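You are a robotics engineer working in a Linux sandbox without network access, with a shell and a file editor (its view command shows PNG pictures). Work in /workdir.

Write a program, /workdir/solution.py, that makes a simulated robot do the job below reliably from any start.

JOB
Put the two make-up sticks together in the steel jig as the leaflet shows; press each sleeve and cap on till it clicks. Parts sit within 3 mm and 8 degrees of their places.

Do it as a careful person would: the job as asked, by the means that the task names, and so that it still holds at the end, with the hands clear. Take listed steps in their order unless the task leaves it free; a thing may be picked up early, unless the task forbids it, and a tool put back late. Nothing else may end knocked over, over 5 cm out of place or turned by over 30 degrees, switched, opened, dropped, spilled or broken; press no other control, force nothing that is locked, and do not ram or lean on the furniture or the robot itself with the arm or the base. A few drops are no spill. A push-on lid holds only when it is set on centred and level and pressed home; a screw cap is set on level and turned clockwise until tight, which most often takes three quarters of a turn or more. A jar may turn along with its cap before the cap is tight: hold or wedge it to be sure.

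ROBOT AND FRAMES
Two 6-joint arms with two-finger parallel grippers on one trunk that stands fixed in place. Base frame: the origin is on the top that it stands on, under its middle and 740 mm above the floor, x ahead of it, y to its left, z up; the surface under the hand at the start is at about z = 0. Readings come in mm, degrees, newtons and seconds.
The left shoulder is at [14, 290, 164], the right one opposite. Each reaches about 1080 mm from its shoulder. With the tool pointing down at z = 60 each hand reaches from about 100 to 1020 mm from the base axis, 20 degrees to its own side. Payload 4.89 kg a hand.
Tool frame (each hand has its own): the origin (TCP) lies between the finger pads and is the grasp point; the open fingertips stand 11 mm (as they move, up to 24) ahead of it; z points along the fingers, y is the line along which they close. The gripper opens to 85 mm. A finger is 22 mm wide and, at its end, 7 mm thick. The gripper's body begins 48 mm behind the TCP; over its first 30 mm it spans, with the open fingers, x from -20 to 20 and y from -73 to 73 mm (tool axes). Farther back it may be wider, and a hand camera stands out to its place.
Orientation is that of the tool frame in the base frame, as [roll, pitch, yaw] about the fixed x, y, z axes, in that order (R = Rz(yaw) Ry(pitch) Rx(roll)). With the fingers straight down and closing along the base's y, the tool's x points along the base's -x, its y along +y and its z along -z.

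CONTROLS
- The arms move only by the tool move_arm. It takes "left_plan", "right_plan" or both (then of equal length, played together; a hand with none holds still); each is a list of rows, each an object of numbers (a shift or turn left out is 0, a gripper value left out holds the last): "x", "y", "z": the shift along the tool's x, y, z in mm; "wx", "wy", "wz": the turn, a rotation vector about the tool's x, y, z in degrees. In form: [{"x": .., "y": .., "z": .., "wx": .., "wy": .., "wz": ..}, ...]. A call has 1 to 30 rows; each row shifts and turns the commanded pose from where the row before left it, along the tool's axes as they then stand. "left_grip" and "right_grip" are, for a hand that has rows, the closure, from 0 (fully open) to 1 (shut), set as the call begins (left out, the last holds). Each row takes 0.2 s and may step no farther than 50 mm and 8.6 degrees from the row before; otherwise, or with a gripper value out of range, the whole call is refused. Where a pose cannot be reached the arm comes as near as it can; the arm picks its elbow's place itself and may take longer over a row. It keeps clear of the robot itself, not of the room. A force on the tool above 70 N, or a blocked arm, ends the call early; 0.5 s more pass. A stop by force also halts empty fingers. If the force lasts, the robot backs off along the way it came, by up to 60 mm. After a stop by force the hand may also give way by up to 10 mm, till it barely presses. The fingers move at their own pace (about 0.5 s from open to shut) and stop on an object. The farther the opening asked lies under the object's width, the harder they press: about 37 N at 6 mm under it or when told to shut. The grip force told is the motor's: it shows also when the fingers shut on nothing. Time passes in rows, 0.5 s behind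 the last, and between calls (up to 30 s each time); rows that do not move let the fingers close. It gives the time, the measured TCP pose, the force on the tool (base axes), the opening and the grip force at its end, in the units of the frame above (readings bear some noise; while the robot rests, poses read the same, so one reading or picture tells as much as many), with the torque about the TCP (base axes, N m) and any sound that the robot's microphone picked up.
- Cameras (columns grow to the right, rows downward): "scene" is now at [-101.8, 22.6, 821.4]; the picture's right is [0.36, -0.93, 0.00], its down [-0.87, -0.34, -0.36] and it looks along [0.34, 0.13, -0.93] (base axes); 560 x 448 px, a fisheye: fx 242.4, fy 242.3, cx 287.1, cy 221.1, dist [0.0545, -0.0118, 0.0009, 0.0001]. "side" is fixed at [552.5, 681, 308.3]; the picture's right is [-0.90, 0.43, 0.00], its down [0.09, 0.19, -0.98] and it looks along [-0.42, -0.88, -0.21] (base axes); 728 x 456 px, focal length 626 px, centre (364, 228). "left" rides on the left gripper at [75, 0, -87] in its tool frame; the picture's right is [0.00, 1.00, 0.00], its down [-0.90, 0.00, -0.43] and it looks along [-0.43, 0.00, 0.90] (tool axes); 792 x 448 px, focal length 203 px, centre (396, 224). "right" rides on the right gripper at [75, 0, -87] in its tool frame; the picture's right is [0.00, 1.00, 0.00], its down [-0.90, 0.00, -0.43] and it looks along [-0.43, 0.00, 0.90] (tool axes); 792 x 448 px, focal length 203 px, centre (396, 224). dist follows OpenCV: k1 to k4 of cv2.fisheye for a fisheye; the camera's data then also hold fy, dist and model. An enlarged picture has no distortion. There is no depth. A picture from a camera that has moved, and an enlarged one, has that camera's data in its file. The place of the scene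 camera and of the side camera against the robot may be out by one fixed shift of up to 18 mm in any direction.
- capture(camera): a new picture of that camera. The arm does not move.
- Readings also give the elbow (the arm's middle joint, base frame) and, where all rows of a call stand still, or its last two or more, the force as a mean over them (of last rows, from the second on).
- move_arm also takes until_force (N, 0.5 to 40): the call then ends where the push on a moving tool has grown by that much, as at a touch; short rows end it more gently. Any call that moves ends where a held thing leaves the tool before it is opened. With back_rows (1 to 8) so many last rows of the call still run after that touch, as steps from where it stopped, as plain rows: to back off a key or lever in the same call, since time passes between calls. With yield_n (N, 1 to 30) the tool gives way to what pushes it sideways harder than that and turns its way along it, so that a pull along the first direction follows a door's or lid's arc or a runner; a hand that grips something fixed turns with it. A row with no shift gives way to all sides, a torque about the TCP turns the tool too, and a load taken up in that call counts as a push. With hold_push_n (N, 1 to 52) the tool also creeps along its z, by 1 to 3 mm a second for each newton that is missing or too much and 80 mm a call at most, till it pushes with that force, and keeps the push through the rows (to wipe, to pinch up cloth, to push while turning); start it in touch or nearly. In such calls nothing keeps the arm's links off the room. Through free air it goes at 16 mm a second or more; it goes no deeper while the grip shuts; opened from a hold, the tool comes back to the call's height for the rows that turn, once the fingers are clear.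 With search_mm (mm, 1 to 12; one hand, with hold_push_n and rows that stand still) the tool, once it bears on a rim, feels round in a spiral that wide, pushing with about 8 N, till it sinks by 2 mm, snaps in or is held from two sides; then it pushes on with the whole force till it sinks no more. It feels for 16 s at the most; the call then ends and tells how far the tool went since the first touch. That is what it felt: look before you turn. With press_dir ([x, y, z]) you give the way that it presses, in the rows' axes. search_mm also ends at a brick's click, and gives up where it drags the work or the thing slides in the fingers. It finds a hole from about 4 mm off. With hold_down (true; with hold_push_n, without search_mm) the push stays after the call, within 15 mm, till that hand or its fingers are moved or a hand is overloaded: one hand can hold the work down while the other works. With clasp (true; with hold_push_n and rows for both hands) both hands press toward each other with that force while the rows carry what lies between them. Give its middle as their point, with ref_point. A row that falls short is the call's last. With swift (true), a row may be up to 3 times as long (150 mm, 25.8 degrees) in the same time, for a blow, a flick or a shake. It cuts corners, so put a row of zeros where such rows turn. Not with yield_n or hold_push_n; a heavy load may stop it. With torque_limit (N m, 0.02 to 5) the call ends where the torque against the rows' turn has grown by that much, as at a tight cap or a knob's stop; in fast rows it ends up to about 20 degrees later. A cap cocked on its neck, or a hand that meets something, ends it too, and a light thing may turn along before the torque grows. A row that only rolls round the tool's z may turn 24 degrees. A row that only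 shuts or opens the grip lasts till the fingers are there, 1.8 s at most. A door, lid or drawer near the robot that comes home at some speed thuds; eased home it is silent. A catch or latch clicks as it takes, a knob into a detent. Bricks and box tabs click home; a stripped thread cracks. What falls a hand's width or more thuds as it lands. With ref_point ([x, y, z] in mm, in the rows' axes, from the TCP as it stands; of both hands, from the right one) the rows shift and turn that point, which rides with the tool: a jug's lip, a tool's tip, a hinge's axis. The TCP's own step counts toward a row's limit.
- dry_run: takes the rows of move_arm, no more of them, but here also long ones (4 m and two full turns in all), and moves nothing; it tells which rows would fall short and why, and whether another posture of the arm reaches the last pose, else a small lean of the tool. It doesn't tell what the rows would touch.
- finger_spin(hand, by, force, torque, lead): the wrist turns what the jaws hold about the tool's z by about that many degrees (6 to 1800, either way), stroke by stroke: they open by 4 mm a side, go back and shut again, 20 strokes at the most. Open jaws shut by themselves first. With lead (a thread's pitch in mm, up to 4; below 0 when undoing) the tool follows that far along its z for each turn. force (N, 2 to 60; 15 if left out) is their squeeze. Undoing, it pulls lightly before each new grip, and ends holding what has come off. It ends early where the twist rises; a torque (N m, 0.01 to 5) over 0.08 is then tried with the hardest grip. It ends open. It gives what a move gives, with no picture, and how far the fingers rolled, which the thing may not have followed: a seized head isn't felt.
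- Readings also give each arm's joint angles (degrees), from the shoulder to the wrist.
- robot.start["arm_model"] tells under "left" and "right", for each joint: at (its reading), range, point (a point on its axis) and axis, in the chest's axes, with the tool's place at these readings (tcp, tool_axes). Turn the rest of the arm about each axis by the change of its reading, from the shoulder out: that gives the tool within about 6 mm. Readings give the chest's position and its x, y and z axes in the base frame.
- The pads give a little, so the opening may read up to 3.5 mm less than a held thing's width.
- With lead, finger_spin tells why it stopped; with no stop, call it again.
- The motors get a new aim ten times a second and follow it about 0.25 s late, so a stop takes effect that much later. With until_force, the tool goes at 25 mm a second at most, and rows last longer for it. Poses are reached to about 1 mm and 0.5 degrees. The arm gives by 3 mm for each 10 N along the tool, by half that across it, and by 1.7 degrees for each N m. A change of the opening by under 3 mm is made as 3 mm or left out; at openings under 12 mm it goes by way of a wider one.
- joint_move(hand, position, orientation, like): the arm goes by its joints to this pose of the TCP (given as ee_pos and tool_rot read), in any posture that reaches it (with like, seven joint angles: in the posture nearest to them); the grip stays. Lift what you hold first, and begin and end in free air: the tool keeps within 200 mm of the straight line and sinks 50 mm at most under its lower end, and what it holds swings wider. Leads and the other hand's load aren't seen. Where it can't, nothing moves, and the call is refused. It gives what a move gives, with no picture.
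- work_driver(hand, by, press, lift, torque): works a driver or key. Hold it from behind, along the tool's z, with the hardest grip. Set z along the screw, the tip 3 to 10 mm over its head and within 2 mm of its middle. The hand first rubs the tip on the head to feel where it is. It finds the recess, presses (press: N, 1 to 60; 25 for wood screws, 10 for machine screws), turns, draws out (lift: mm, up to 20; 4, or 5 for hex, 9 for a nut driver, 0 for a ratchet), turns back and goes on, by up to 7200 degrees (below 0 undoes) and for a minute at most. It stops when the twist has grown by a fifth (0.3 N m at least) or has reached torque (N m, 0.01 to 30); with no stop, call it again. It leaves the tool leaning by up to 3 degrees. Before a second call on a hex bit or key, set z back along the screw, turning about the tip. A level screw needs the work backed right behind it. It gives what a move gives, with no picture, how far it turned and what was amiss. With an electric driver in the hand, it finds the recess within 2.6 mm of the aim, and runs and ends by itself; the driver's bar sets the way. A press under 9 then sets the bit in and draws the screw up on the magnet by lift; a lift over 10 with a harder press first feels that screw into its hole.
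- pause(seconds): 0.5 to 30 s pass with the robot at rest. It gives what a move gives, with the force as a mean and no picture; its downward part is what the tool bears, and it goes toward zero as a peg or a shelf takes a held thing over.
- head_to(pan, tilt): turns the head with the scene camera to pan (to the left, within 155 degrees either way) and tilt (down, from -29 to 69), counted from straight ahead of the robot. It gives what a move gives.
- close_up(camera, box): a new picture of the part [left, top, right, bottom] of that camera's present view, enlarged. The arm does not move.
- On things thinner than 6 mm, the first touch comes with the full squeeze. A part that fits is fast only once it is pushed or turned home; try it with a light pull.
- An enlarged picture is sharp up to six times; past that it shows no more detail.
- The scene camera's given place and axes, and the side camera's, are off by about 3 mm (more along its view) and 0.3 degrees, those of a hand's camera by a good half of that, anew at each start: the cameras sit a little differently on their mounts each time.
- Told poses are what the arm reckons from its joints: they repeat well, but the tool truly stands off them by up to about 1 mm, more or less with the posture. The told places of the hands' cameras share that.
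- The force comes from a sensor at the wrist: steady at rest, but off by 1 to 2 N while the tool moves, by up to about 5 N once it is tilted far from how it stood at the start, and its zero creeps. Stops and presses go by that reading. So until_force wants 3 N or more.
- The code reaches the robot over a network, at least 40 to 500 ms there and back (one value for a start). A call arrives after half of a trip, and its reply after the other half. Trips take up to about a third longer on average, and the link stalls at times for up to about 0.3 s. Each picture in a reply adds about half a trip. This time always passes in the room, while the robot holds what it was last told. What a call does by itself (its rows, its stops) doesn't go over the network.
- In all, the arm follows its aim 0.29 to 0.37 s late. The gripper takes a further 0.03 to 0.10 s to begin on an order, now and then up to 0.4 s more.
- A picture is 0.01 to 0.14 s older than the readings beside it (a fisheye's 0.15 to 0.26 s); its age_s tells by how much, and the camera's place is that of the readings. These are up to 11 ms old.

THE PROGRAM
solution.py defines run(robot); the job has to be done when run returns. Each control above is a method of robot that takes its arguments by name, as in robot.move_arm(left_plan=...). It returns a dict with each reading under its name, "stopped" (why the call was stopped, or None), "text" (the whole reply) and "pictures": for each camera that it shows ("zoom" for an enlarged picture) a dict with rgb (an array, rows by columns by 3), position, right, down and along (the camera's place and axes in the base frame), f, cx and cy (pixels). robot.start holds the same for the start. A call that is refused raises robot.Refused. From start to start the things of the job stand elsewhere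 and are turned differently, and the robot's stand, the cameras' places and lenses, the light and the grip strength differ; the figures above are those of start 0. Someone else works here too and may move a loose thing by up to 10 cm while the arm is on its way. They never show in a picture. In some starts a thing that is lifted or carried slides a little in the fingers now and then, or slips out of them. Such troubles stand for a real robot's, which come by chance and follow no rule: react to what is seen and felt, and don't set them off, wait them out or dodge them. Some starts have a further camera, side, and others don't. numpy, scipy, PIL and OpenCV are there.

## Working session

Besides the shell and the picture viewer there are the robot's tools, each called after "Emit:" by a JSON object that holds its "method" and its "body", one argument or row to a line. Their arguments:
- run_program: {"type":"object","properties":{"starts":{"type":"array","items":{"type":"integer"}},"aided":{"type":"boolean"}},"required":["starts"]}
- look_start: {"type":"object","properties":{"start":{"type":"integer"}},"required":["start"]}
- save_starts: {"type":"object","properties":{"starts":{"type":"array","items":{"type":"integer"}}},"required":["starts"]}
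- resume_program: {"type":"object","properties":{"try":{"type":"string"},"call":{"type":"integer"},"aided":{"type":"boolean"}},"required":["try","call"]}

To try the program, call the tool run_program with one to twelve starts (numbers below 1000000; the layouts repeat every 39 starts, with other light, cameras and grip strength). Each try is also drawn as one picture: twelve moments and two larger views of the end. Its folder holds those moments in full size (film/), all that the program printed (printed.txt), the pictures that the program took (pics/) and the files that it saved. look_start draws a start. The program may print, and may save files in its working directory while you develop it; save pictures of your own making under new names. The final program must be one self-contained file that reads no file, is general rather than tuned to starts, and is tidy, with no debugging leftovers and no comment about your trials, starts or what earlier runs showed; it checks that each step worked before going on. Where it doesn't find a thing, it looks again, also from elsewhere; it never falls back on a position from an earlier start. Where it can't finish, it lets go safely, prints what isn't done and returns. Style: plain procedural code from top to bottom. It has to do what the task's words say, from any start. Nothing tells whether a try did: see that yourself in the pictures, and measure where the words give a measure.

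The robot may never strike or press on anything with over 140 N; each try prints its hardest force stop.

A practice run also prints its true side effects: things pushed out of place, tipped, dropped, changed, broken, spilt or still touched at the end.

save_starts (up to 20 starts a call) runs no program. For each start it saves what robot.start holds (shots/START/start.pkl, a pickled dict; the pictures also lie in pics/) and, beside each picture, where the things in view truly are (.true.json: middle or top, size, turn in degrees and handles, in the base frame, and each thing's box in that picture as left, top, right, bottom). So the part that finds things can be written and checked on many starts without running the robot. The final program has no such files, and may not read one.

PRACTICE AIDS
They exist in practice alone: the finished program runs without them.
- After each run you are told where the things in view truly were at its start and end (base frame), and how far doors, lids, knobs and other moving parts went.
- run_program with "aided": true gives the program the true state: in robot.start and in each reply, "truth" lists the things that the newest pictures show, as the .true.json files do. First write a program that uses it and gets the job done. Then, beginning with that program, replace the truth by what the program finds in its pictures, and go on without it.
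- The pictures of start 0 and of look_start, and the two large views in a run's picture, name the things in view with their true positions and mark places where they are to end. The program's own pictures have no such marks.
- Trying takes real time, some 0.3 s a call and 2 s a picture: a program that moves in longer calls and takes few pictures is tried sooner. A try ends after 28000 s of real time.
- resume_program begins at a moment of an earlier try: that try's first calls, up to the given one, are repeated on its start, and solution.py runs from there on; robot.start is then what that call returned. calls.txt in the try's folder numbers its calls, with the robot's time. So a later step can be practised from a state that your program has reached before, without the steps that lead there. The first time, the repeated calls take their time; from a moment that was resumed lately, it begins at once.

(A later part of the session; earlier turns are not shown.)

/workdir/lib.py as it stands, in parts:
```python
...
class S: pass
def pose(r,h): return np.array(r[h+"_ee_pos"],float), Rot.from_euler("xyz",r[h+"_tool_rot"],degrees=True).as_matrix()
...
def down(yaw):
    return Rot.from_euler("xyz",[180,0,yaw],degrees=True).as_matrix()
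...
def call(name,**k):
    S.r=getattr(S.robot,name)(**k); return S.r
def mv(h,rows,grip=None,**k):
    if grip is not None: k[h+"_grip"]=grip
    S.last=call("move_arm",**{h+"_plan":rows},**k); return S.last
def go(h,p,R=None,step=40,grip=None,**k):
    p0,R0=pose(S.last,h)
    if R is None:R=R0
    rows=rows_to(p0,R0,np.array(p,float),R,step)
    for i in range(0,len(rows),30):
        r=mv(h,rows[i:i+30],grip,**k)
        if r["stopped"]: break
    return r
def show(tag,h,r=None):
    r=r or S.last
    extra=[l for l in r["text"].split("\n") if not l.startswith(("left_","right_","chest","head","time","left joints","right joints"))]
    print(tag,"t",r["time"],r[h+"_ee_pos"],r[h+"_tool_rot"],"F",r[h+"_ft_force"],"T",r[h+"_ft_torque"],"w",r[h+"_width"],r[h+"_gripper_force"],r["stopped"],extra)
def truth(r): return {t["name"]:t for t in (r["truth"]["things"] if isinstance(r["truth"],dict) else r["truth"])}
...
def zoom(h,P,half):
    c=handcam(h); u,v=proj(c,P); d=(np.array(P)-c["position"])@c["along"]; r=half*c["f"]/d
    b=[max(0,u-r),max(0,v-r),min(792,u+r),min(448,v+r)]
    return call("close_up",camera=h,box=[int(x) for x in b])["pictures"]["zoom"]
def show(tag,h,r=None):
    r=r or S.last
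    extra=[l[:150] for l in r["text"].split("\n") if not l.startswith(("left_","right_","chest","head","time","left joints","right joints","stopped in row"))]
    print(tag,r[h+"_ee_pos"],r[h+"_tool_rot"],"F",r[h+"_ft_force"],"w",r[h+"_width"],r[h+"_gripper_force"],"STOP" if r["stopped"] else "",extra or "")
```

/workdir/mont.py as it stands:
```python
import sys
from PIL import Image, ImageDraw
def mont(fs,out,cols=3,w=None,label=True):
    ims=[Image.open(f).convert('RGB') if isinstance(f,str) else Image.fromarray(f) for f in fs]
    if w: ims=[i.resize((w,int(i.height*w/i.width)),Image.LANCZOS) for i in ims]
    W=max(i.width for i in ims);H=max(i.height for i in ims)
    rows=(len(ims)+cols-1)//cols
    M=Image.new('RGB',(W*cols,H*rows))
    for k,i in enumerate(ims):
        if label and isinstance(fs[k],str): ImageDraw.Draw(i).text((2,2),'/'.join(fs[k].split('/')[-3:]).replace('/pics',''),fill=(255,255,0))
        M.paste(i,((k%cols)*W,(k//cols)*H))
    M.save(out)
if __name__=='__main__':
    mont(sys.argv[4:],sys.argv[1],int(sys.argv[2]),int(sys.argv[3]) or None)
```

View /tmp/a.png

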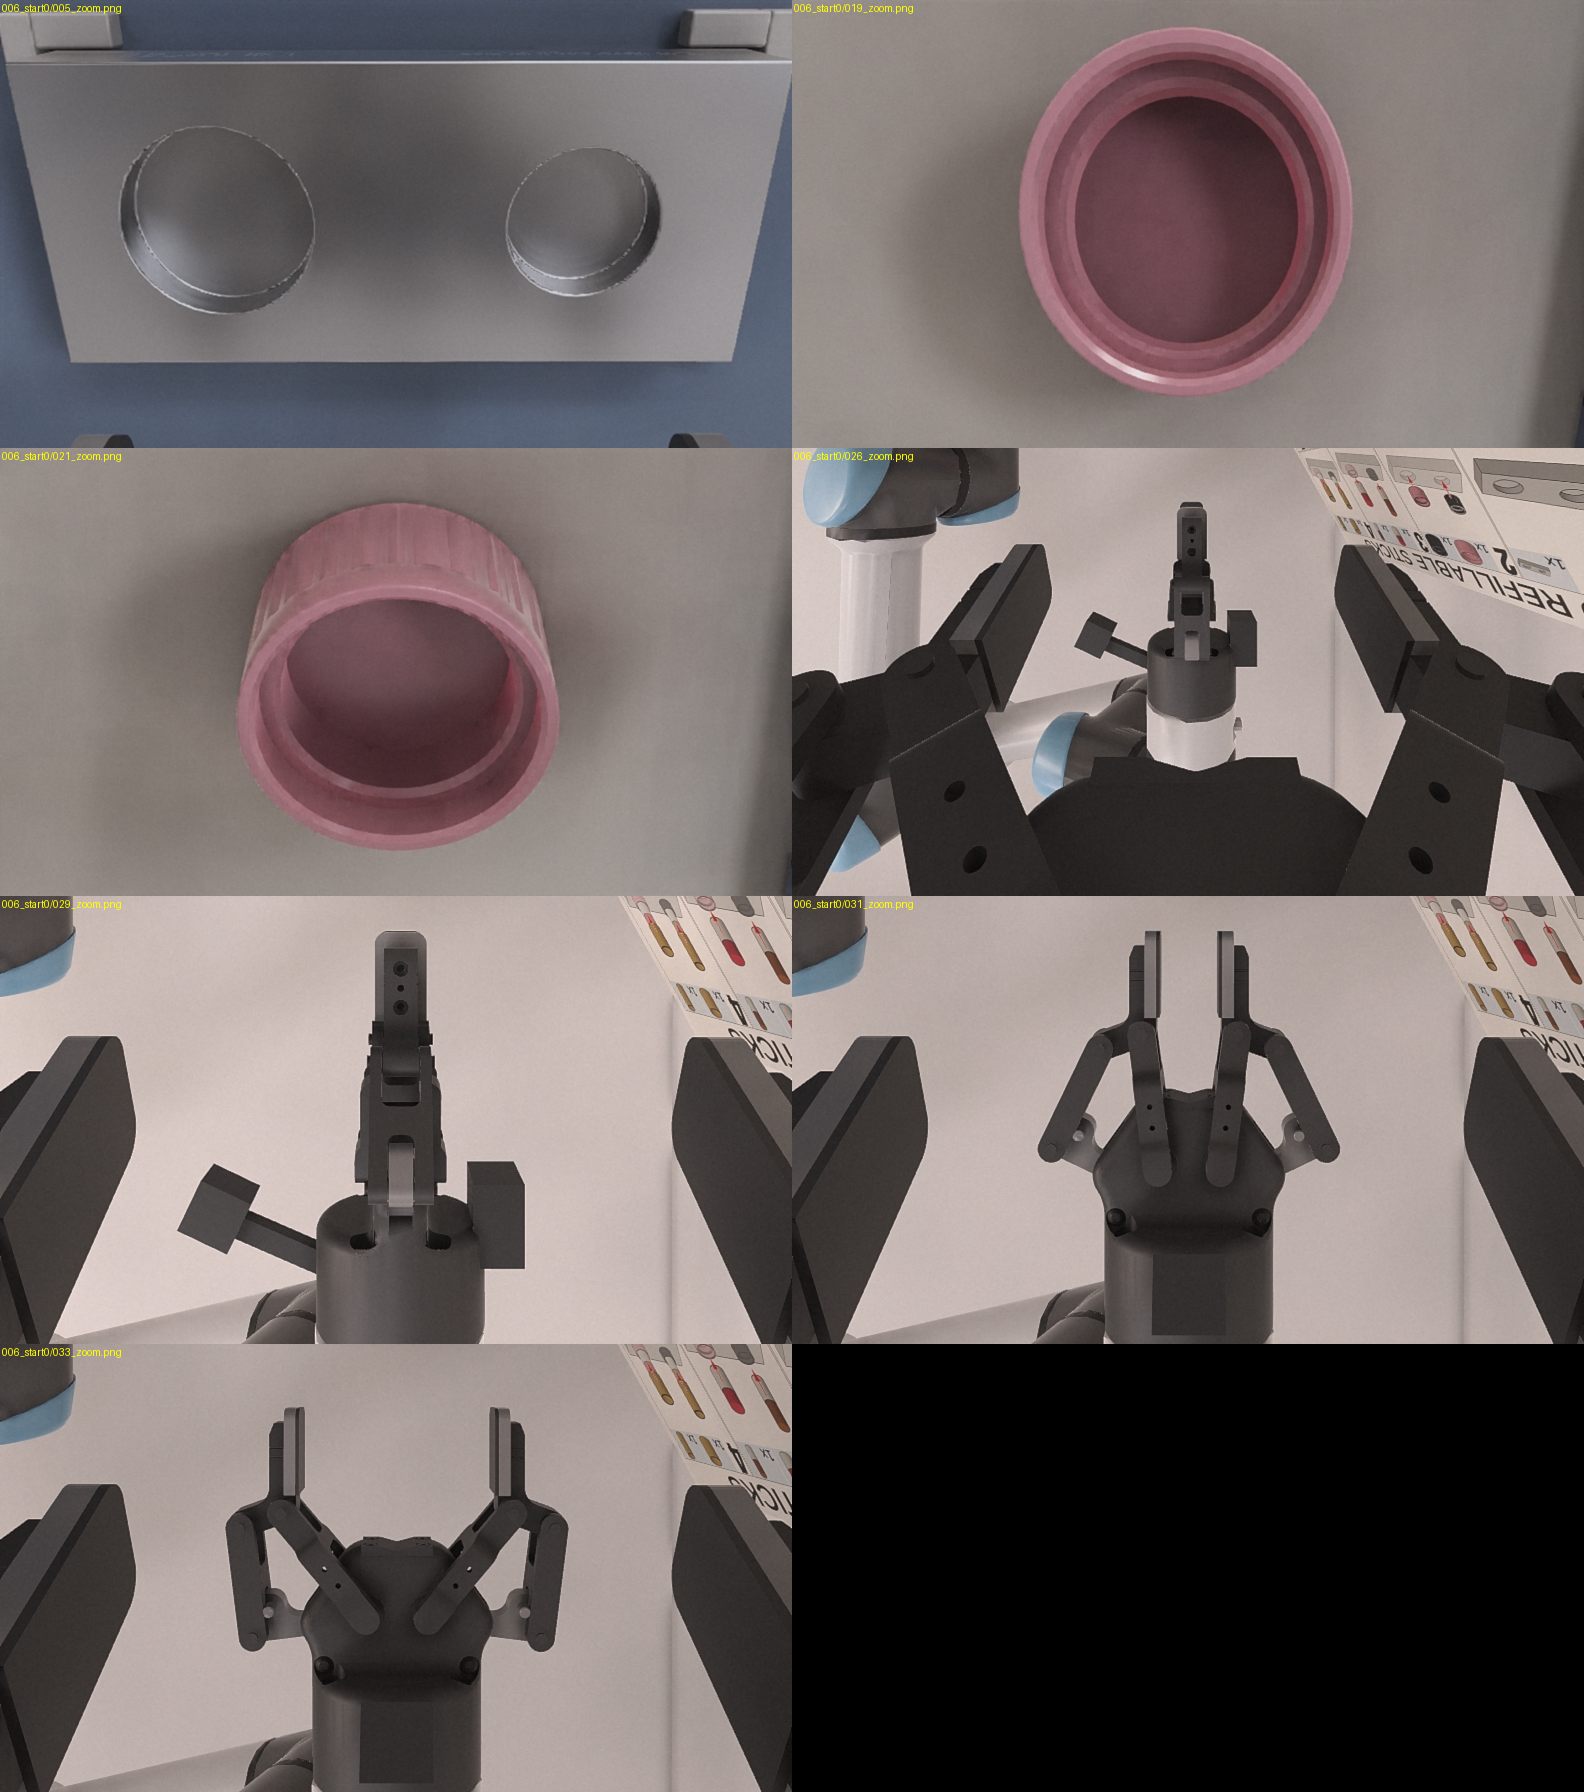

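```bash
cd /workdir; cat > dv.py <<'E'
import json, numpy as np, cv2
from PIL import Image
np.set_printoptions(precision=2, suppress=True, linewidth=200)
def load(f):
    c=json.load(open(f[:-4]+'.json'))
    for k in ('position','right','down','along'): c[k]=np.array(c[k])
    c['rgb']=np.array(Image.open(f).convert('RGB')); return c
def bp(c,uv,ax,val):
    uv=np.array(uv,float)
    d=c['along']+(uv[...,:1]-c['cx'])/c['f']*c['right']+(uv[...,1:]-c['cy'])/c['f']*c['down']
    t=(val-c['position'][ax])/d[...,ax]
    return c['position']+t[...,None]*d
def ortho(c,x0,y0,half,z,ppm):
    n=int(2*half*ppm); g=(np.arange(n)+0.5)/ppm-half
    X,Y=np.meshgrid(x0-g,y0-g,indexing='ij')
    d=np.stack([X,Y,np.full_like(X,z)],-1)-c['position']
    w=d@c['along']
    return cv2.remap(c['rgb'],(c['cx']+c['f']*(d@c['right'])/w-0.5).astype('f4'),(c['cy']+c['f']*(d@c['down'])/w-0.5).astype('f4'),cv2.INTER_LINEAR)
E
python3 - <<'E'
from dv import *
d='runs/006_start0/pics/'
c=load(d+'005_zoom.png')
print('corners',bp(c,[[6,63],[792,63],[71,362],[731,361]],2,28))
print('wide',bp(c,[[119,212],[315,226],[208,126],[228,314]],2,28))
print('small',bp(c,[[506,230],[661,214],[592,148],[577,296]],2,28))
for z in (18,19,20,21,22): print(z,'floor',bp(c,[[136,205],[232,296],[647,205],[575,278]],2,z).ravel())
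c=load(d+'019_zoom.png'); print(c['position'])
print('base top',bp(c,[[1019-792,212],[1352-792,212],[1044-792,215],[1328-792,215],[395,27],[395,395]],2,20))
for z in (12,13,14,15): print(z,bp(c,[[1057-792,216],[1315-792,216],[1075-792,220],[1298-792,220]],2,z)[:,1]+437)
c=load(d+'029_zoom.png')
P=bp(c,[[375,35],[427,35],[368,130],[356,280],[447,280],[317,330],[485,330],[178,335],[214,268],[259,290],[228,358],[467,265],[514,265],[525,290],[525,372]],1,-105)
print('side view (tool x, tool z)',np.c_[400-P[:,0],200-P[:,2]].round())
for f in ('031','033'):
  c=load(d+f+'_zoom.png')
  pts={'031':[[1145,931],[1161,931],[1135,946],[1129,960],[1129,1014],[1093,1036],[1038,1148],[1093,1178],[1105,1215],[1189,1090],[1153,1255],[1152,1334]],'033':[[284,1408],[304,1408],[275,1422],[269,1490],[228,1520],[240,1645],[301,1622],[397,1538]]}[f]
  pts=np.array(pts)-({'031':[792,896],'033':[0,1344]}[f])
  P=bp(c,pts,1,-105+8); print(f,np.c_[400-P[:,0],200-P[:,2]].round().tolist())
E
```

```text
corners [[ 258.32 -170.05   28.  ]
 [ 258.26  -41.23   28.  ]
 [ 313.86 -169.97   28.  ]
 [ 313.56  -40.67   28.  ]]
wide [[ 283.52 -155.63   28.  ]
 [ 286.1  -120.78   28.  ]
 [ 268.44 -138.07   28.  ]
 [ 303.5  -138.17   28.  ]]
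small [[286.83 -86.36  28.  ]
 [283.83 -58.85  28.  ]
 [272.12 -72.47  28.  ]
 [299.75 -72.24  28.  ]]
18 floor [ 285.13 -156.07   18.    304.05 -139.52   18.    285.08  -58.2    18.    300.1   -70.47   18.  ]
19 floor [ 284.84 -155.7    19.    303.63 -139.27   19.    284.79  -58.54   19.    299.7   -70.72   19.  ]
20 floor [ 284.55 -155.33   20.    303.2  -139.03   20.    284.5   -58.88   20.    299.3   -70.97   20.  ]
21 floor [ 284.26 -154.97   21.    302.77 -138.78   21.    284.21  -59.22   21.    298.9   -71.22   21.  ]
22 floor [ 283.97 -154.6    22.    302.35 -138.53   22.    283.92  -59.55   22.    298.51  -71.48   22.  ]
[ 370.4 -437.6  117.2]
base top [[ 369.58 -454.93   20.  ]
 [ 369.56 -421.53   20.  ]
 [ 369.85 -452.44   20.  ]
 [ 369.83 -423.92   20.  ]
 [ 354.12 -438.05   20.  ]
 [ 387.55 -438.11   20.  ]]
12 [-15.25  12.8  -13.32  10.97]
13 [-15.11  12.67 -13.2   10.86]
14 [-14.97  12.55 -13.08  10.75]
15 [-14.84  12.42 -12.96  10.64]
side view (tool x, tool z) [[  10.   26.]
 [ -14.   26.]
 [  13.  -17.]
 [  18.  -84.]
 [ -23.  -83.]
 [  35. -106.]
 [ -40. -106.]
 [  97. -108.]
 [  81.  -78.]
 [  61.  -88.]
 [  75. -119.]
 [ -32.  -77.]
 [ -53.  -77.]
 [ -58.  -88.]
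 [ -58. -124.]]
031 [[19.0, 26.0], [12.0, 26.0], [23.0, 19.0], [26.0, 13.0], [26.0, -10.0], [42.0, -20.0], [65.0, -69.0], [41.0, -82.0], [36.0, -98.0], [-0.0, -43.0], [15.0, -115.0], [15.0, -150.0]]
033 [[49.0, 13.0], [40.0, 13.0], [53.0, 7.0], [55.0, -23.0], [73.0, -36.0], [68.0, -90.0], [41.0, -80.0], [-0.0, -43.0]]
```

```bash
cd /workdir
cat > exp.py <<'E'
def tr(names):
    r=call("capture",camera="side"); T=truth(r)
    print("   TRUTH",[(n,T[n]["centre"],T[n]["tilt"],T[n]["foot_top_z"]) for n in names if n in T])
def play(h):
    for d in ([1,0,0],[-1,0,0],[0,1,0],[0,-1,0]):
        p,R=pose(S.last,h)
        go(h,p+np.array(d)*4.0,step=0.5,until_force=3); show("  play "+str(d),h)
def run(robot):
    S.robot=robot; S.last=robot.start
    h="right"; R=down(-90)
    go("left",[400,400,300])
    J=np.array([286,-138.0,0])
    for name,p,dia,tip,zin in (("pink twist base",[371,-437,0],33.6,10,20),("blush refill",[192,-193,8],24.6,20,24),("wide gold sleeve",[223,-258,8],28.6,18,30)):
        p=np.array(p,float); k=np.array([0,0,1.])
        go(h,p+k*130,R,grip=1-(dia+20)/85)
        go(h,p+k*(tip+24+10),R);go(h,p+k*(tip+24),R,step=10)
        mv(h,[{}],1-(dia-3)/85); show("grip "+name,h)
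        p1,_=pose(S.last,h); H=p1[2]-p[2]
        go(h,p+k*150,R); go(h,J+k*150,R)
        go(h,J+k*(zin+H+30),R); go(h,J+k*(zin+H+22),R); show("above",h)
        zoom(h,J+k*(zin+25),35)
        go(h,J+k*(zin+H-8),R,step=1.5,until_force=4); show("touch",h); print("   bottom at",S.last[h+"_ee_pos"][2]-H)
        mv(h,[{}]*3,hold_push_n=10,search_mm=4); show("search",h); print("   bottom at",S.last[h+"_ee_pos"][2]-H)
        tr([name])
        if "sleeve" in name:
            for f in (15,20,25,30,35,45):
                mv(h,[{}]*3,hold_push_n=f); show("push %d"%f,h); print("   bottom at",S.last[h+"_ee_pos"][2]-H)
            tr([name])
        else:
            go(h,pose(S.last,h)[0]+k*5,step=2); show("lift",h)
            play(h)
            p2=pose(S.last,h)[0]; go(h,[J[0],J[1],p2[2]-4],step=1.5,until_force=3); show("down",h)
        mv(h,[{}],1-(dia+12)/85); show("open",h)
        go(h,J+k*150,R); tr([name])
        call("close_up",camera="side",box=[255,255,335,315])
E
cat lib.py exp.py > solution.py
```

```text
(no output)
```

Emit:
{"method": "run_program", "body": {
  "starts": [0],
  "aided": true
}}

```text
start 0: the program ran to its end; ended at 117 s after 68 calls; force stops 0; side effects: none; picture: runs/007_start0/film.png
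truly, at the start (base frame, mm): black twist base middle [282.0, 174.0, 18.0], turned 121.0 degrees; foundation refill middle [314.0, 240.0, 28.0], turned -88.0 degrees; pink twist base middle [371.0, -437.0, 10.0], turned -48.0 degrees; blush refill middle [192.0, -193.0, 32.0], turned 95.0 degrees; slim gold sleeve middle [436.0, 129.0, 19.0], turned 160.0 degrees; black stick cap middle [410.0, 48.0, 21.0], turned 116.0 degrees; wide gold sleeve middle [223.0, -258.0, 26.0], turned -112.0 degrees; pink stick cap middle [209.0, -354.0, 25.0], turned -117.0 degrees; stick leaflet middle [597.0, -154.0, 133.0], turned -94.0 degrees; blue work board middle [316.0, -105.0, 7.0], turned -90.0 degrees; steel jig middle [286.0, -105.0, 18.0], turned -90.0 degrees
truly, at the end (base frame, mm): black twist base middle [282.0, 174.0, 18.0], turned 121.0 degrees; foundation refill middle [314.0, 240.0, 28.0], turned -88.0 degrees; pink twist base middle [285.0, -138.0, 30.0], turned -48.0 degrees; blush refill middle [285.0, -138.0, 51.0], turned 100.0 degrees; slim gold sleeve middle [437.0, 129.0, 19.0], turned -27.0 degrees; black stick cap middle [411.0, 48.0, 21.0], turned 12.0 degrees; wide gold sleeve middle [285.0, -138.0, 53.0], turned -104.0 degrees; pink stick cap middle [210.0, -354.0, 25.0], turned 8.0 degrees; steel jig middle [285.0, -105.0, 18.0], turned -90.0 degrees; blue work board middle [316.0, -105.0, 7.0], turned -90.0 degrees; stick leaflet middle [597.0, -154.0, 133.0], turned -94.0 degrees
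 -137.9, 70.6] [-179.8, -0.3, -89.9] F [0.0, -1.1, 1.0] w 24.4 17.8 STOP 
   bottom at 26.799999999999997
search [284.8, -140.4, 71.0] [-179.2, 0.4, -88.7] F [1.3, 1.0, 1.0] w 24.4 18.0 STOP ['the right tool went since the first touch: [-1.9, -2.6, 0.5]']
   bottom at 27.200000000000003
   TRUTH [('blush refill', [284.0, -140.0, 52.0], 3, [27.0, 76.0])]
lift [284.7, -140.4, 75.6] [-179.2, 0.5, -88.7] F [0.3, 0.2, -0.6] w 24.4 18.2  
  play [1, 0, 0] [287.3, -139.9, 76.1] [-179.5, 0.4, -88.7] F [-1.0, -0.6, -0.8] w 24.4 17.9 STOP 
  play [-1, 0, 0] [283.9, -140.4, 75.6] [-179.4, 0.5, -88.7] F [1.0, 0.4, 0.0] w 24.4 18.4  
  play [0, 1, 0] [283.7, -139.2, 75.4] [-179.4, 0.4, -88.7] F [0.6, -1.6, 0.0] w 24.4 18.2 STOP 
  play [0, -1, 0] [284.0, -141.2, 75.6] [-179.5, 0.5, -88.7] F [0.3, 0.5, 0.3] w 24.4 18.2 STOP 
down [285.6, -138.6, 72.2] [-179.5, 0.4, -88.7] F [0.5, -1.6, 0.7] w 24.4 17.9 STOP 
open [285.5, -138.6, 72.1] [-179.5, 0.4, -88.7] F [0.3, -0.8, 0.7] w 36.3 0.1  
   TRUTH [('blush refill', [285.0, -138.0, 51.0], 0, [27.0, 75.0])]
grip wide gold sleeve [222.8, -258.2, 51.2] [-179.8, 0.2, -90.0] F [0.3, -0.2, 0.5] w 29.3 18.1  
above [285.9, -138.2, 95.3] [-179.8, 0.0, -89.9] F [0.6, -0.5, 0.2] w 29.3 17.5  
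touch [286.0, -138.5, 79.5] [-179.8, 0.0, -89.9] F [0.4, 0.0, 1.6] w 29.3 17.3 STOP 
   bottom at 36.3
search [284.1, -137.6, 75.1] [-179.1, 0.3, -89.2] F [3.2, 0.7, 7.3] w 29.3 17.1  ['the right tool went since the first touch: [-1.8, 0.7, -4.3]']
   bottom at 31.89999999999999
   TRUTH [('wide gold sleeve', [284.0, -138.0, 54.0], 1, [36.0, 71.0])]
push 15 [284.4, -137.7, 74.0] [-179.1, 0.3, -89.2] F [2.5, 0.4, 12.6] w 29.3 17.6  
   bottom at 30.799999999999997
push 20 [284.1, -137.6, 69.5] [-179.0, 0.2, -89.2] F [4.0, -1.1, 11.2] w 29.3 17.5  
   bottom at 26.299999999999997
push 25 [284.8, -137.6, 63.7] [-179.0, 0.2, -89.2] F [6.0, -1.8, 14.8] w 29.3 18.3  ['heard: snap']
   bottom at 20.5
push 30 [285.0, -137.4, 63.4] [-179.1, 0.2, -89.2] F [2.8, -3.5, 29.6] w 29.3 17.3  
   bottom at 20.199999999999996
push 35 [285.1, -137.5, 63.3] [-179.1, 0.3, -89.2] F [0.2, -1.5, 36.0] w 29.3 17.3  
   bottom at 20.099999999999994
push 45 [285.2, -137.4, 63.2] [-179.2, 0.3, -89.2] F [-0.9, -2.8, 44.0] w 29.3 17.7  
   bottom at 20.0
   TRUTH [('wide gold sleeve', [285.0, -138.0, 52.0], 1, [35.0, 70.0])]
open [285.1, -137.4, 63.8] [-179.2, 0.4, -89.2] F [0.1, 0.0, 0.4] w 40.5 0.1  
   TRUTH [('wide gold sleeve', [285.0, -138.0, 53.0], 0, [35.0, 70.0])]
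```

```bash
cd /workdir; d=$(ls -d runs/* | tail -1); cut -c1-330 $d/printed.txt | head -42;  python3 mont.py /tmp/a.png 2 700 $d/pics/*zoom.png
```

```text
grip pink twist base [371.1, -436.9, 34.0] [-179.9, 0.1, -90.0] F [0.3, -0.2, -0.1] w 33.7 17.1  
above [285.9, -139.1, 75.6] [-179.6, 0.1, -90.1] F [0.4, 0.1, 0.3] w 33.7 17.1  
touch [286.1, -137.2, 54.1] [179.9, -0.1, -89.6] F [0.4, -0.3, 0.3] w 33.7 16.7 STOP 
   bottom at 20.1
search [285.4, -138.4, 52.1] [-179.1, -0.2, -89.0] F [1.0, -0.7, 0.0] w 33.7 16.9 STOP ['the right tool went since the first touch: [-1.1, -0.9, -2.0]']
   bottom at 18.1
   TRUTH [('pink twist base', [285.0, -138.0, 30.0], 1, [20.0, 40.0])]
lift [285.2, -138.7, 57.0] [-179.1, -0.2, -89.0] F [0.5, 0.1, -0.9] w 33.7 17.4  
  play [1, 0, 0] [285.9, -138.3, 56.6] [-179.1, -0.2, -89.1] F [0.0, -0.3, -0.7] w 33.7 17.5 STOP 
  play [-1, 0, 0] [285.0, -138.3, 56.9] [-179.1, -0.2, -89.0] F [0.3, -0.4, -0.5] w 33.7 17.6 STOP 
  play [0, 1, 0] [285.0, -138.3, 56.9] [-179.1, -0.2, -89.1] F [0.5, -0.2, -0.7] w 33.7 16.5 STOP 
  play [0, -1, 0] [285.3, -139.1, 57.0] [-179.0, 0.0, -89.0] F [-0.2, 0.0, 0.0] w 33.7 17.2 STOP 
down [285.3, -138.1, 53.4] [-178.9, 0.0, -89.0] F [0.3, -0.1, -0.2] w 33.7 17.2  
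open [285.3, -138.1, 53.4] [-178.9, 0.0, -89.0] F [0.2, 0.4, -0.1] w 46.0 0.1  
   TRUTH [('pink twist base', [285.0, -138.0, 30.0], 0, [20.0, 40.0])]
grip blush refill [191.8, -193.1, 51.8] [-180.0, 0.2, -89.9] F [0.6, -0.7, -0.1] w 24.4 18.2  
above [286.7, -138.0, 90.2] [-180.0, 0.2, -89.9] F [0.4, -0.4, -0.4] w 24.4 17.7  
touch [286.6, -137.9, 70.6] [-179.8, -0.3, -89.9] F [0.0, -1.1, 1.0] w 24.4 17.8 STOP 
   bottom at 26.799999999999997
search [284.8, -140.4, 71.0] [-179.2, 0.4, -88.7] F [1.3, 1.0, 1.0] w 24.4 18.0 STOP ['the right tool went since the first touch: [-1.9, -2.6, 0.5]']
   bottom at 27.200000000000003
   TRUTH [('blush refill', [284.0, -140.0, 52.0], 3, [27.0, 76.0])]
lift [284.7, -140.4, 75.6] [-179.2, 0.5, -88.7] F [0.3, 0.2, -0.6] w 24.4 18.2  
  play [1, 0, 0] [287.3, -139.9, 76.1] [-179.5, 0.4, -88.7] F [-1.0, -0.6, -0.8] w 24.4 17.9 STOP 
  play [-1, 0, 0] [283.9, -140.4, 75.6] [-179.4, 0.5, -88.7] F [1.0, 0.4, 0.0] w 24.4 18.4  
  play [0, 1, 0] [283.7, -139.2, 75.4] [-179.4, 0.4, -88.7] F [0.6, -1.6, 0.0] w 24.4 18.2 STOP 
  play [0, -1, 0] [284.0, -141.2, 75.6] [-179.5, 0.5, -88.7] F [0.3, 0.5, 0.3] w 24.4 18.2 STOP 
down [285.6, -138.6, 72.2] [-179.5, 0.4, -88.7] F [0.5, -1.6, 0.7] w 24.4 17.9 STOP 
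open [285.5, -138.6, 72.1] [-179.5, 0.4, -88.7] F [0.3, -0.8, 0.7] w 36.3 0.1  
   TRUTH [('blush refill', [285.0, -138.0, 51.0], 0, [27.0, 75.0])]
grip wide gold sleeve [222.8, -258.2, 51.2] [-179.8, 0.2, -90.0] F [0.3, -0.2, 0.5] w 29.3 18.1  
above [285.9, -138.2, 95.3] [-179.8, 0.0, -89.9] F [0.6, -0.5, 0.2] w 29.3 17.5  
touch [286.0, -138.5, 79.5] [-179.8, 0.0, -89.9] F [0.4, 0.0, 1.6] w 29.3 17.3 STOP 
   bottom at 36.3
search [284.1, -137.6, 75.1] [-179.1, 0.3, -89.2] F [3.2, 0.7, 7.3] w 29.3 17.1  ['the right tool went since the first touch: [-1.8, 0.7, -4.3]']
   bottom at 31.89999999999999
   TRUTH [('wide gold sleeve', [284.0, -138.0, 54.0], 1, [36.0, 71.0])]
push 15 [284.4, -137.7, 74.0] [-179.1, 0.3, -89.2] F [2.5, 0.4, 12.6] w 29.3 17.6  
   bottom at 30.799999999999997
push 20 [284.1, -137.6, 69.5] [-179.0, 0.2, -89.2] F [4.0, -1.1, 11.2] w 29.3 17.5  
   bottom at 26.299999999999997
push 25 [284.8, -137.6, 63.7] [-179.0, 0.2, -89.2] F [6.0, -1.8, 14.8] w 29.3 18.3  ['heard: snap']
```

```bash
cd /workdir
python3 - <<'E'
import pickle,numpy as np
for s in range(0,39,4):
    d=pickle.load(open(f'/workdir/shots/{s}/start.pkl','rb'))
    m=d['arm_model']
    print(s,m['left']['point'][0],m['right']['point'][0],m['left']['at'],m['right']['at'],d['pictures']['scene']['position'],d['pictures']['left']['f'],d['pictures']['right']['f'],d['pictures']['left']['rgb'].shape,d['pictures']['scene']['rgb'].shape,d['left_tool_rot'])
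E
cat > exp.py <<'E'
def run(robot):
    S.robot=robot; S.last=robot.start
    h="right"; R=down(-90)
    rng=np.random.default_rng(0)
    go("left",[400,400,300])
    go(h,[300,-130,170],R)
    out=[]
    for L in (1.5,2,3,5,8,15,30,60):
        for i in range(12):
            sg=1 if i%2 else -1
            d=np.array([*rng.normal(0,0.4,2),sg*L]); p0,R0=pose(S.last,h)
            mv(h,[dict(x=d[0]/2,y=d[1]/2,z=d[2]/2)]*2); p1,R1=pose(S.last,h)
            out.append([L,*(R0.T@(p1-p0)-d),*Rot.from_matrix(R0.T@R1).as_rotvec(degrees=True)])
    np.save("noise.npy",np.array(out))
    go(h,[200,-30,200],down(180))
    call("capture",camera=h)
    go(h,[230,-130,120],down(180))
    call("capture",camera=h)
    call("close_up",camera="side",box=[400,0,728,340])
E
cat lib.py exp.py > solution.py
```

```text
0 [60.0, 420.0, 0.0] [60.0, -420.0, 0.0] [19.45, 11.66, 0.0, 90.77, 102.4, 90.0, 19.45] [-20.5, -15.31, 0.0, 107.71, 92.49, 90.01, -20.47] [-101.8   22.6  821.4] 202.6 202.6 (448, 792, 3) (448, 560, 3) [180.0, 0.0, -180.0]
4 [60.0, 420.0, 0.0] [60.0, -420.0, 0.0] [-1.09, 4.75, 0.0, 90.29, 95.04, 89.97, -1.09] [4.84, 2.83, 0.0, 88.41, 91.23, 89.98, 4.82] [-79.  -29.1 843.2] 202.6 202.6 (448, 792, 3) (448, 560, 3) [-180.0, 0.0, -180.0]
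8 [60.0, 420.0, 0.0] [60.0, -420.0, 0.0] [25.49, 17.16, 0.0, 71.95, 89.12, 90.08, 25.45] [-21.81, -27.08, 0.0, 118.58, 91.48, 90.0, -21.83] [-97.6  -2.3 821.4] 202.6 202.6 (448, 792, 3) (448, 560, 3) [179.9, 0.0, 180.0]
12 [60.0, 420.0, 0.0] [60.0, -420.0, 0.0] [-19.31, 1.81, 0.0, 100.44, 102.25, 90.0, -19.3] [25.23, 17.38, 0.0, 80.25, 97.67, 90.0, 25.21] [-93.   25.5 828.4] 202.6 202.6 (448, 792, 3) (448, 560, 3) [180.0, 0.0, -180.0]
16 [60.0, 420.0, 0.0] [60.0, -420.0, 0.0] [12.37, 10.37, 0.0, 92.06, 102.45, 89.97, 12.38] [-5.17, -13.45, 0.0, 111.34, 97.92, 89.96, -5.12] [-72.1  -8.  845.9] 202.6 202.6 (448, 792, 3) (448, 560, 3) [-180.0, 0.0, -180.0]
20 [60.0, 420.0, 0.0] [60.0, -420.0, 0.0] [34.88, 14.57, 0.0, 80.14, 94.68, 90.03, 34.9] [-40.92, -39.5, 0.0, 127.64, 88.33, 90.11, -41.06] [-98.2  -8.7 821.4] 202.6 202.6 (448, 792, 3) (448, 560, 3) [180.0, 0.0, 180.0]
24 [60.0, 420.0, 0.0] [60.0, -420.0, 0.0] [12.64, 4.02, 0.0, 96.89, 100.9, 89.98, 12.69] [6.11, -3.44, 0.0, 97.99, 94.52, 89.99, 6.13] [-78.   14.3 839.8] 202.6 202.6 (448, 792, 3) (448, 560, 3) [-180.0, 0.0, 180.0]
28 [60.0, 420.0, 0.0] [60.0, -420.0, 0.0] [5.48, 2.64, 0.0, 99.13, 101.79, 89.98, 5.46] [11.56, 2.45, 0.0, 96.11, 98.55, 89.97, 11.54] [-82.   -9.6 834.9] 202.6 202.6 (448, 792, 3) (448, 560, 3) [180.0, 0.0, 180.0]
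32 [60.0, 420.0, 0.0] [60.0, -420.0, 0.0] [-11.99, 13.04, 0.0, 82.63, 95.63, 89.99, -11.96] [16.95, 7.61, 0.0, 82.66, 90.28, 90.02, 16.95] [-89.  -33.7 834.8] 202.6 202.6 (448, 792, 3) (448, 560, 3) [-180.0, 0.0, 180.0]
36 [60.0, 420.0, 0.0] [60.0, -420.0, 0.0] [34.55, 14.29, 0.0, 81.85, 96.21, 90.01, 34.53] [-34.85, -0.89, 0.0, 95.24, 94.34, 89.96, -34.92] [-97.6   3.1 821.4] 202.6 202.6 (448, 792, 3) (448, 560, 3) [-180.0, 0.1, -180.0]
```

Emit:
{"method": "run_program", "body": {
  "starts": [0]
}}

```text
start 0: the program ran to its end; ended at 119 s after 103 calls; force stops 0; side effects: none; picture: runs/008_start0/film.png
truly, at the start (base frame, mm): black twist base middle [282.0, 174.0, 18.0], turned 121.0 degrees; foundation refill middle [314.0, 240.0, 28.0], turned -88.0 degrees; pink twist base middle [371.0, -437.0, 10.0], turned -48.0 degrees; blush refill middle [192.0, -193.0, 32.0], turned 95.0 degrees; slim gold sleeve middle [436.0, 129.0, 19.0], turned 160.0 degrees; black stick cap middle [410.0, 48.0, 21.0], turned 116.0 degrees; wide gold sleeve middle [223.0, -258.0, 26.0], turned -112.0 degrees; pink stick cap middle [209.0, -354.0, 25.0], turned -117.0 degrees; stick leaflet middle [597.0, -154.0, 133.0], turned -94.0 degrees; blue work board middle [316.0, -105.0, 7.0], turned -90.0 degrees; steel jig middle [286.0, -105.0, 18.0], turned -90.0 degrees
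truly, at the end (base frame, mm): black twist base middle [282.0, 174.0, 18.0], turned 121.0 degrees; foundation refill middle [314.0, 240.0, 28.0], turned -88.0 degrees; pink twist base middle [371.0, -437.0, 10.0], turned -48.0 degrees; blush refill middle [192.0, -193.0, 32.0], turned 95.0 degrees; slim gold sleeve middle [436.0, 129.0, 19.0], turned 160.0 degrees; black stick cap middle [410.0, 48.0, 21.0], turned 116.0 degrees; wide gold sleeve middle [223.0, -258.0, 26.0], turned -112.0 degrees; pink stick cap middle [209.0, -354.0, 25.0], turned -117.0 degrees; steel jig middle [286.0, -105.0, 18.0], turned -90.0 degrees; blue work board middle [316.0, -105.0, 7.0], turned -90.0 degrees; stick leaflet middle [597.0, -154.0, 133.0], turned -94.0 degrees
```

```bash
cd /workdir; d=$(ls -d runs/* | tail -1); ls $d; python3 - <<E
import numpy as np
np.set_printoptions(precision=2, suppress=True, linewidth=200)
a=np.load("$d/noise.npy")
for L in np.unique(a[:,0]):
    b=a[a[:,0]==L][:,1:]; print(L,np.sqrt((b**2).mean(0)),np.abs(b).max(0))
E
python3 mont.py /tmp/a.png 2 0 $(ls $d/pics/*.png | tail -3)
```

```text
calls.txt
film
film.png
noise.npy
pics
printed.txt
solution.py
1.5 [0.32 0.41 0.57 0.1  0.06 0.03] [0.55 0.81 0.9  0.1  0.2  0.1 ]
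2.0 [0.38 0.31 0.29 0.1  0.04 0.  ] [0.7 0.5 0.7 0.1 0.1 0. ]
3.0 [0.4  0.28 0.24 0.08 0.04 0.  ] [0.86 0.48 0.4  0.1  0.1  0.  ]
5.0 [0.62 0.32 0.23 0.07 0.06 0.  ] [1.39 0.64 0.4  0.1  0.1  0.  ]
8.0 [0.71 0.4  0.35 0.09 0.06 0.  ] [1.05 0.85 0.9  0.1  0.1  0.  ]
15.0 [0.35 0.5  0.33 0.1  0.1  0.  ] [0.71 0.81 0.6  0.1  0.1  0.  ]
30.0 [0.22 0.23 0.28 0.1  0.1  0.  ] [0.44 0.44 0.6  0.1  0.1  0.  ]
60.0 [0.5  0.36 0.33 0.1  0.1  0.  ] [0.86 0.68 0.5  0.1  0.1  0.  ]
```

View /tmp/a.png

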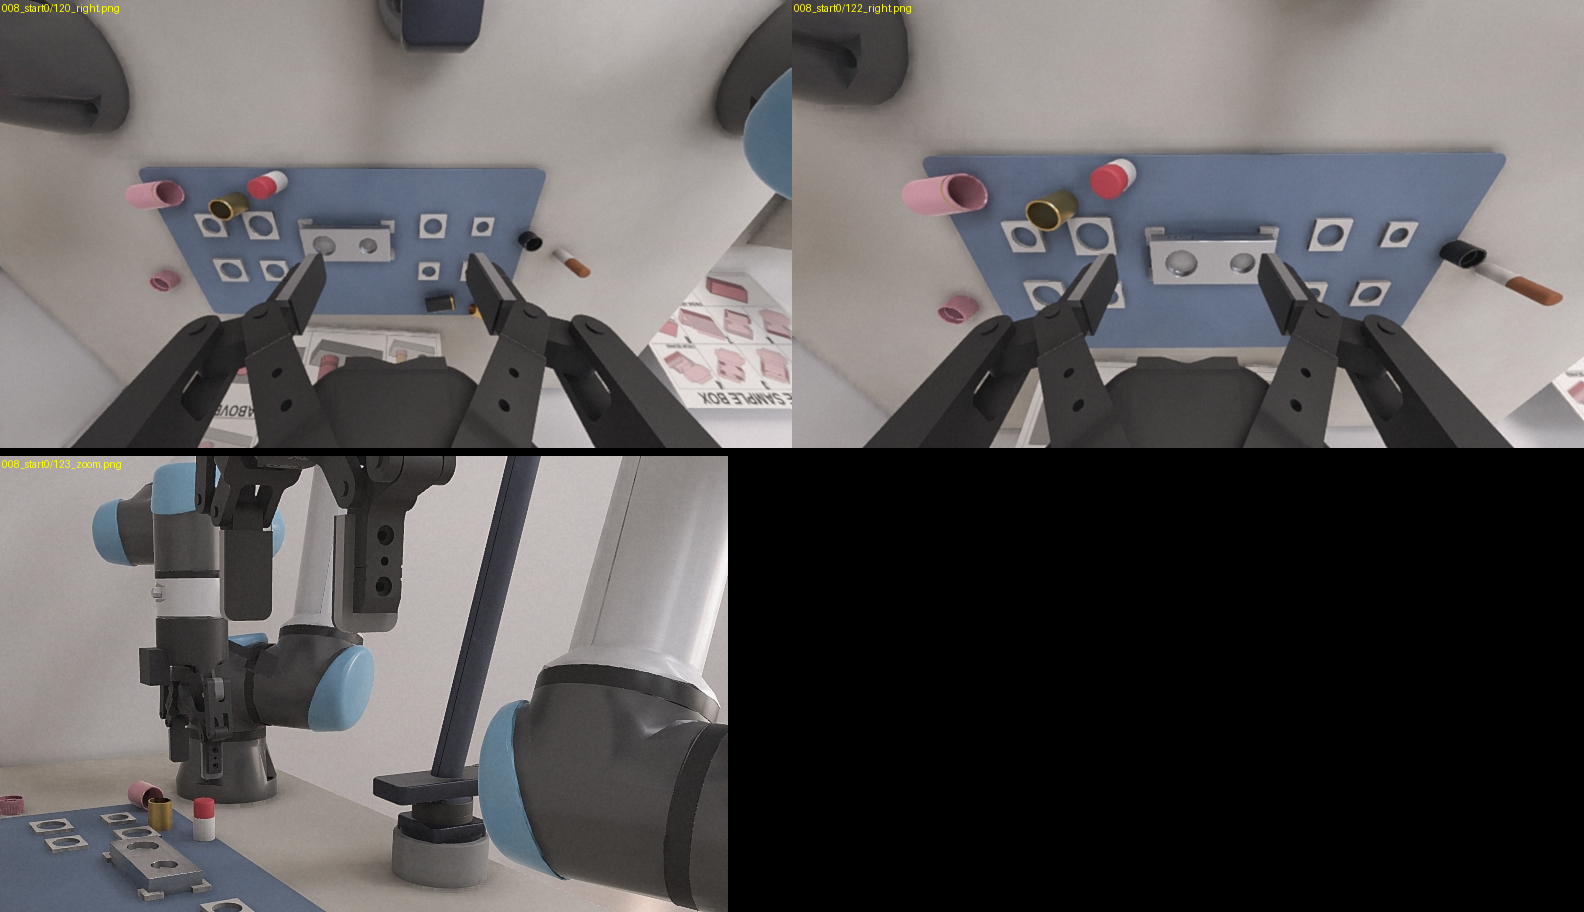

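```bash
cd /workdir; d=$(ls -d runs/* | tail -1); python3 - <<E
import numpy as np
np.set_printoptions(precision=1, suppress=True, linewidth=220)
a=np.load("$d/noise.npy")
c=np.cumsum(a[:,1:],0); c-=c.mean(0)
for L in np.unique(a[:,0]):
    b=c[a[:,0]==L]; print(L,'x',b[:,0],'y',b[:,1],'z',b[:,2])
print(c.std(0).round(2).tolist())
E
```

```text
1.5 x [-0.4 -0.9 -0.5 -1.  -0.9 -0.6 -0.6 -0.5 -0.4 -0.4  0.1  0.2] y [-0.3 -0.3 -0.6 -0.8 -0.4 -0.4  0.1 -0.7 -0.3 -0.7 -0.2 -0.4] z [-0.4  0.2  0.  -0.4  0.  -0.4  0.  -0.4  0.2 -0.5  0.4 -0.3]
2.0 x [-0.2  0.3  0.3 -0.3 -0.3 -0.2 -0.2 -0.2  0.5 -0.1 -0.3 -0.2] y [-0.6 -0.3 -0.3  0.2 -0.2 -0.3  0.   0.1 -0.4 -0.8 -0.7 -0.3] z [-0.4 -0.3 -0.2  0.2 -0.1  0.1 -0.   0.4  0.1  0.3  0.3 -0.4]
3.0 x [ 0.2  0.1  0.2  0.4  0.5 -0.1  0.1  0.3 -0.1  0.5 -0.4 -0.3] y [-0.2  0.3  0.  -0.1 -0.3  0.1 -0.2 -0.2 -0.3  0.  -0.4  0. ] z [-0.2 -0.4 -0.3 -0.1  0.2 -0.   0.2 -0.2  0.1  0.   0.4  0.2]
5.0 x [ 0.4 -0.5  0.2  0.4 -0.   0.1  0.1  0.  -0.3 -0.2  0.5 -0.9] y [ 0.3 -0.1  0.   0.1 -0.5 -0.1  0.3  0.1 -0.1  0.2  0.2  0. ] z [ 0.  -0.1 -0.3  0.1  0.2  0.4  0.2  0.4 -0.   0.1  0.3  0.1]
8.0 x [ 0.  -1.  -1.  -0.3 -0.9 -0.  -0.6  0.1 -0.4 -0.3 -0.9 -0. ] y [ 0.2  0.  -0.1  0.1 -0.3  0.1 -0.4  0.2 -0.7 -0.2 -0.4 -0.1] z [-0.   0.2 -0.   0.3  0.4 -0.5 -0.6 -0.1 -0.3 -0.   0.1  0.3]
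15.0 x [ 0.  -0.7 -0.4 -0.2  0.3 -0.  -0.4 -0.2  0.1 -0.2  0.1 -0. ] y [-0.2 -0.6  0.1 -0.6  0.2  0.3  0.2  0.4 -0.5  0.3  0.2 -0.1] z [ 0.1 -0.2  0.2 -0.   0.3 -0.1  0.1  0.1 -0.  -0.5  0.1  0.3]
30.0 x [0.4 0.5 0.2 0.4 0.7 0.3 0.1 0.2 0.1 0.1 0.2 0.2] y [-0.2  0.1  0.2 -0.   0.1  0.   0.2 -0.1  0.1  0.2  0.1  0.5] z [ 0.2  0.3 -0.3 -0.2 -0.   0.1 -0.  -0.2 -0.1  0.4  0.2 -0.2]
60.0 x [0.7 0.2 1.  0.3 0.6 0.7 0.6 1.4 0.6 0.9 1.1 1.2] y [0.2 0.1 0.7 0.3 0.6 1.  1.2 1.2 1.2 1.1 1.6 0.9] z [ 0.3 -0.   0.2 -0.   0.4  0.2 -0.   0.5  0.1 -0.2  0.1 -0.1]
[0.5, 0.45, 0.25, 0.05, 0.04, 0.0]
```

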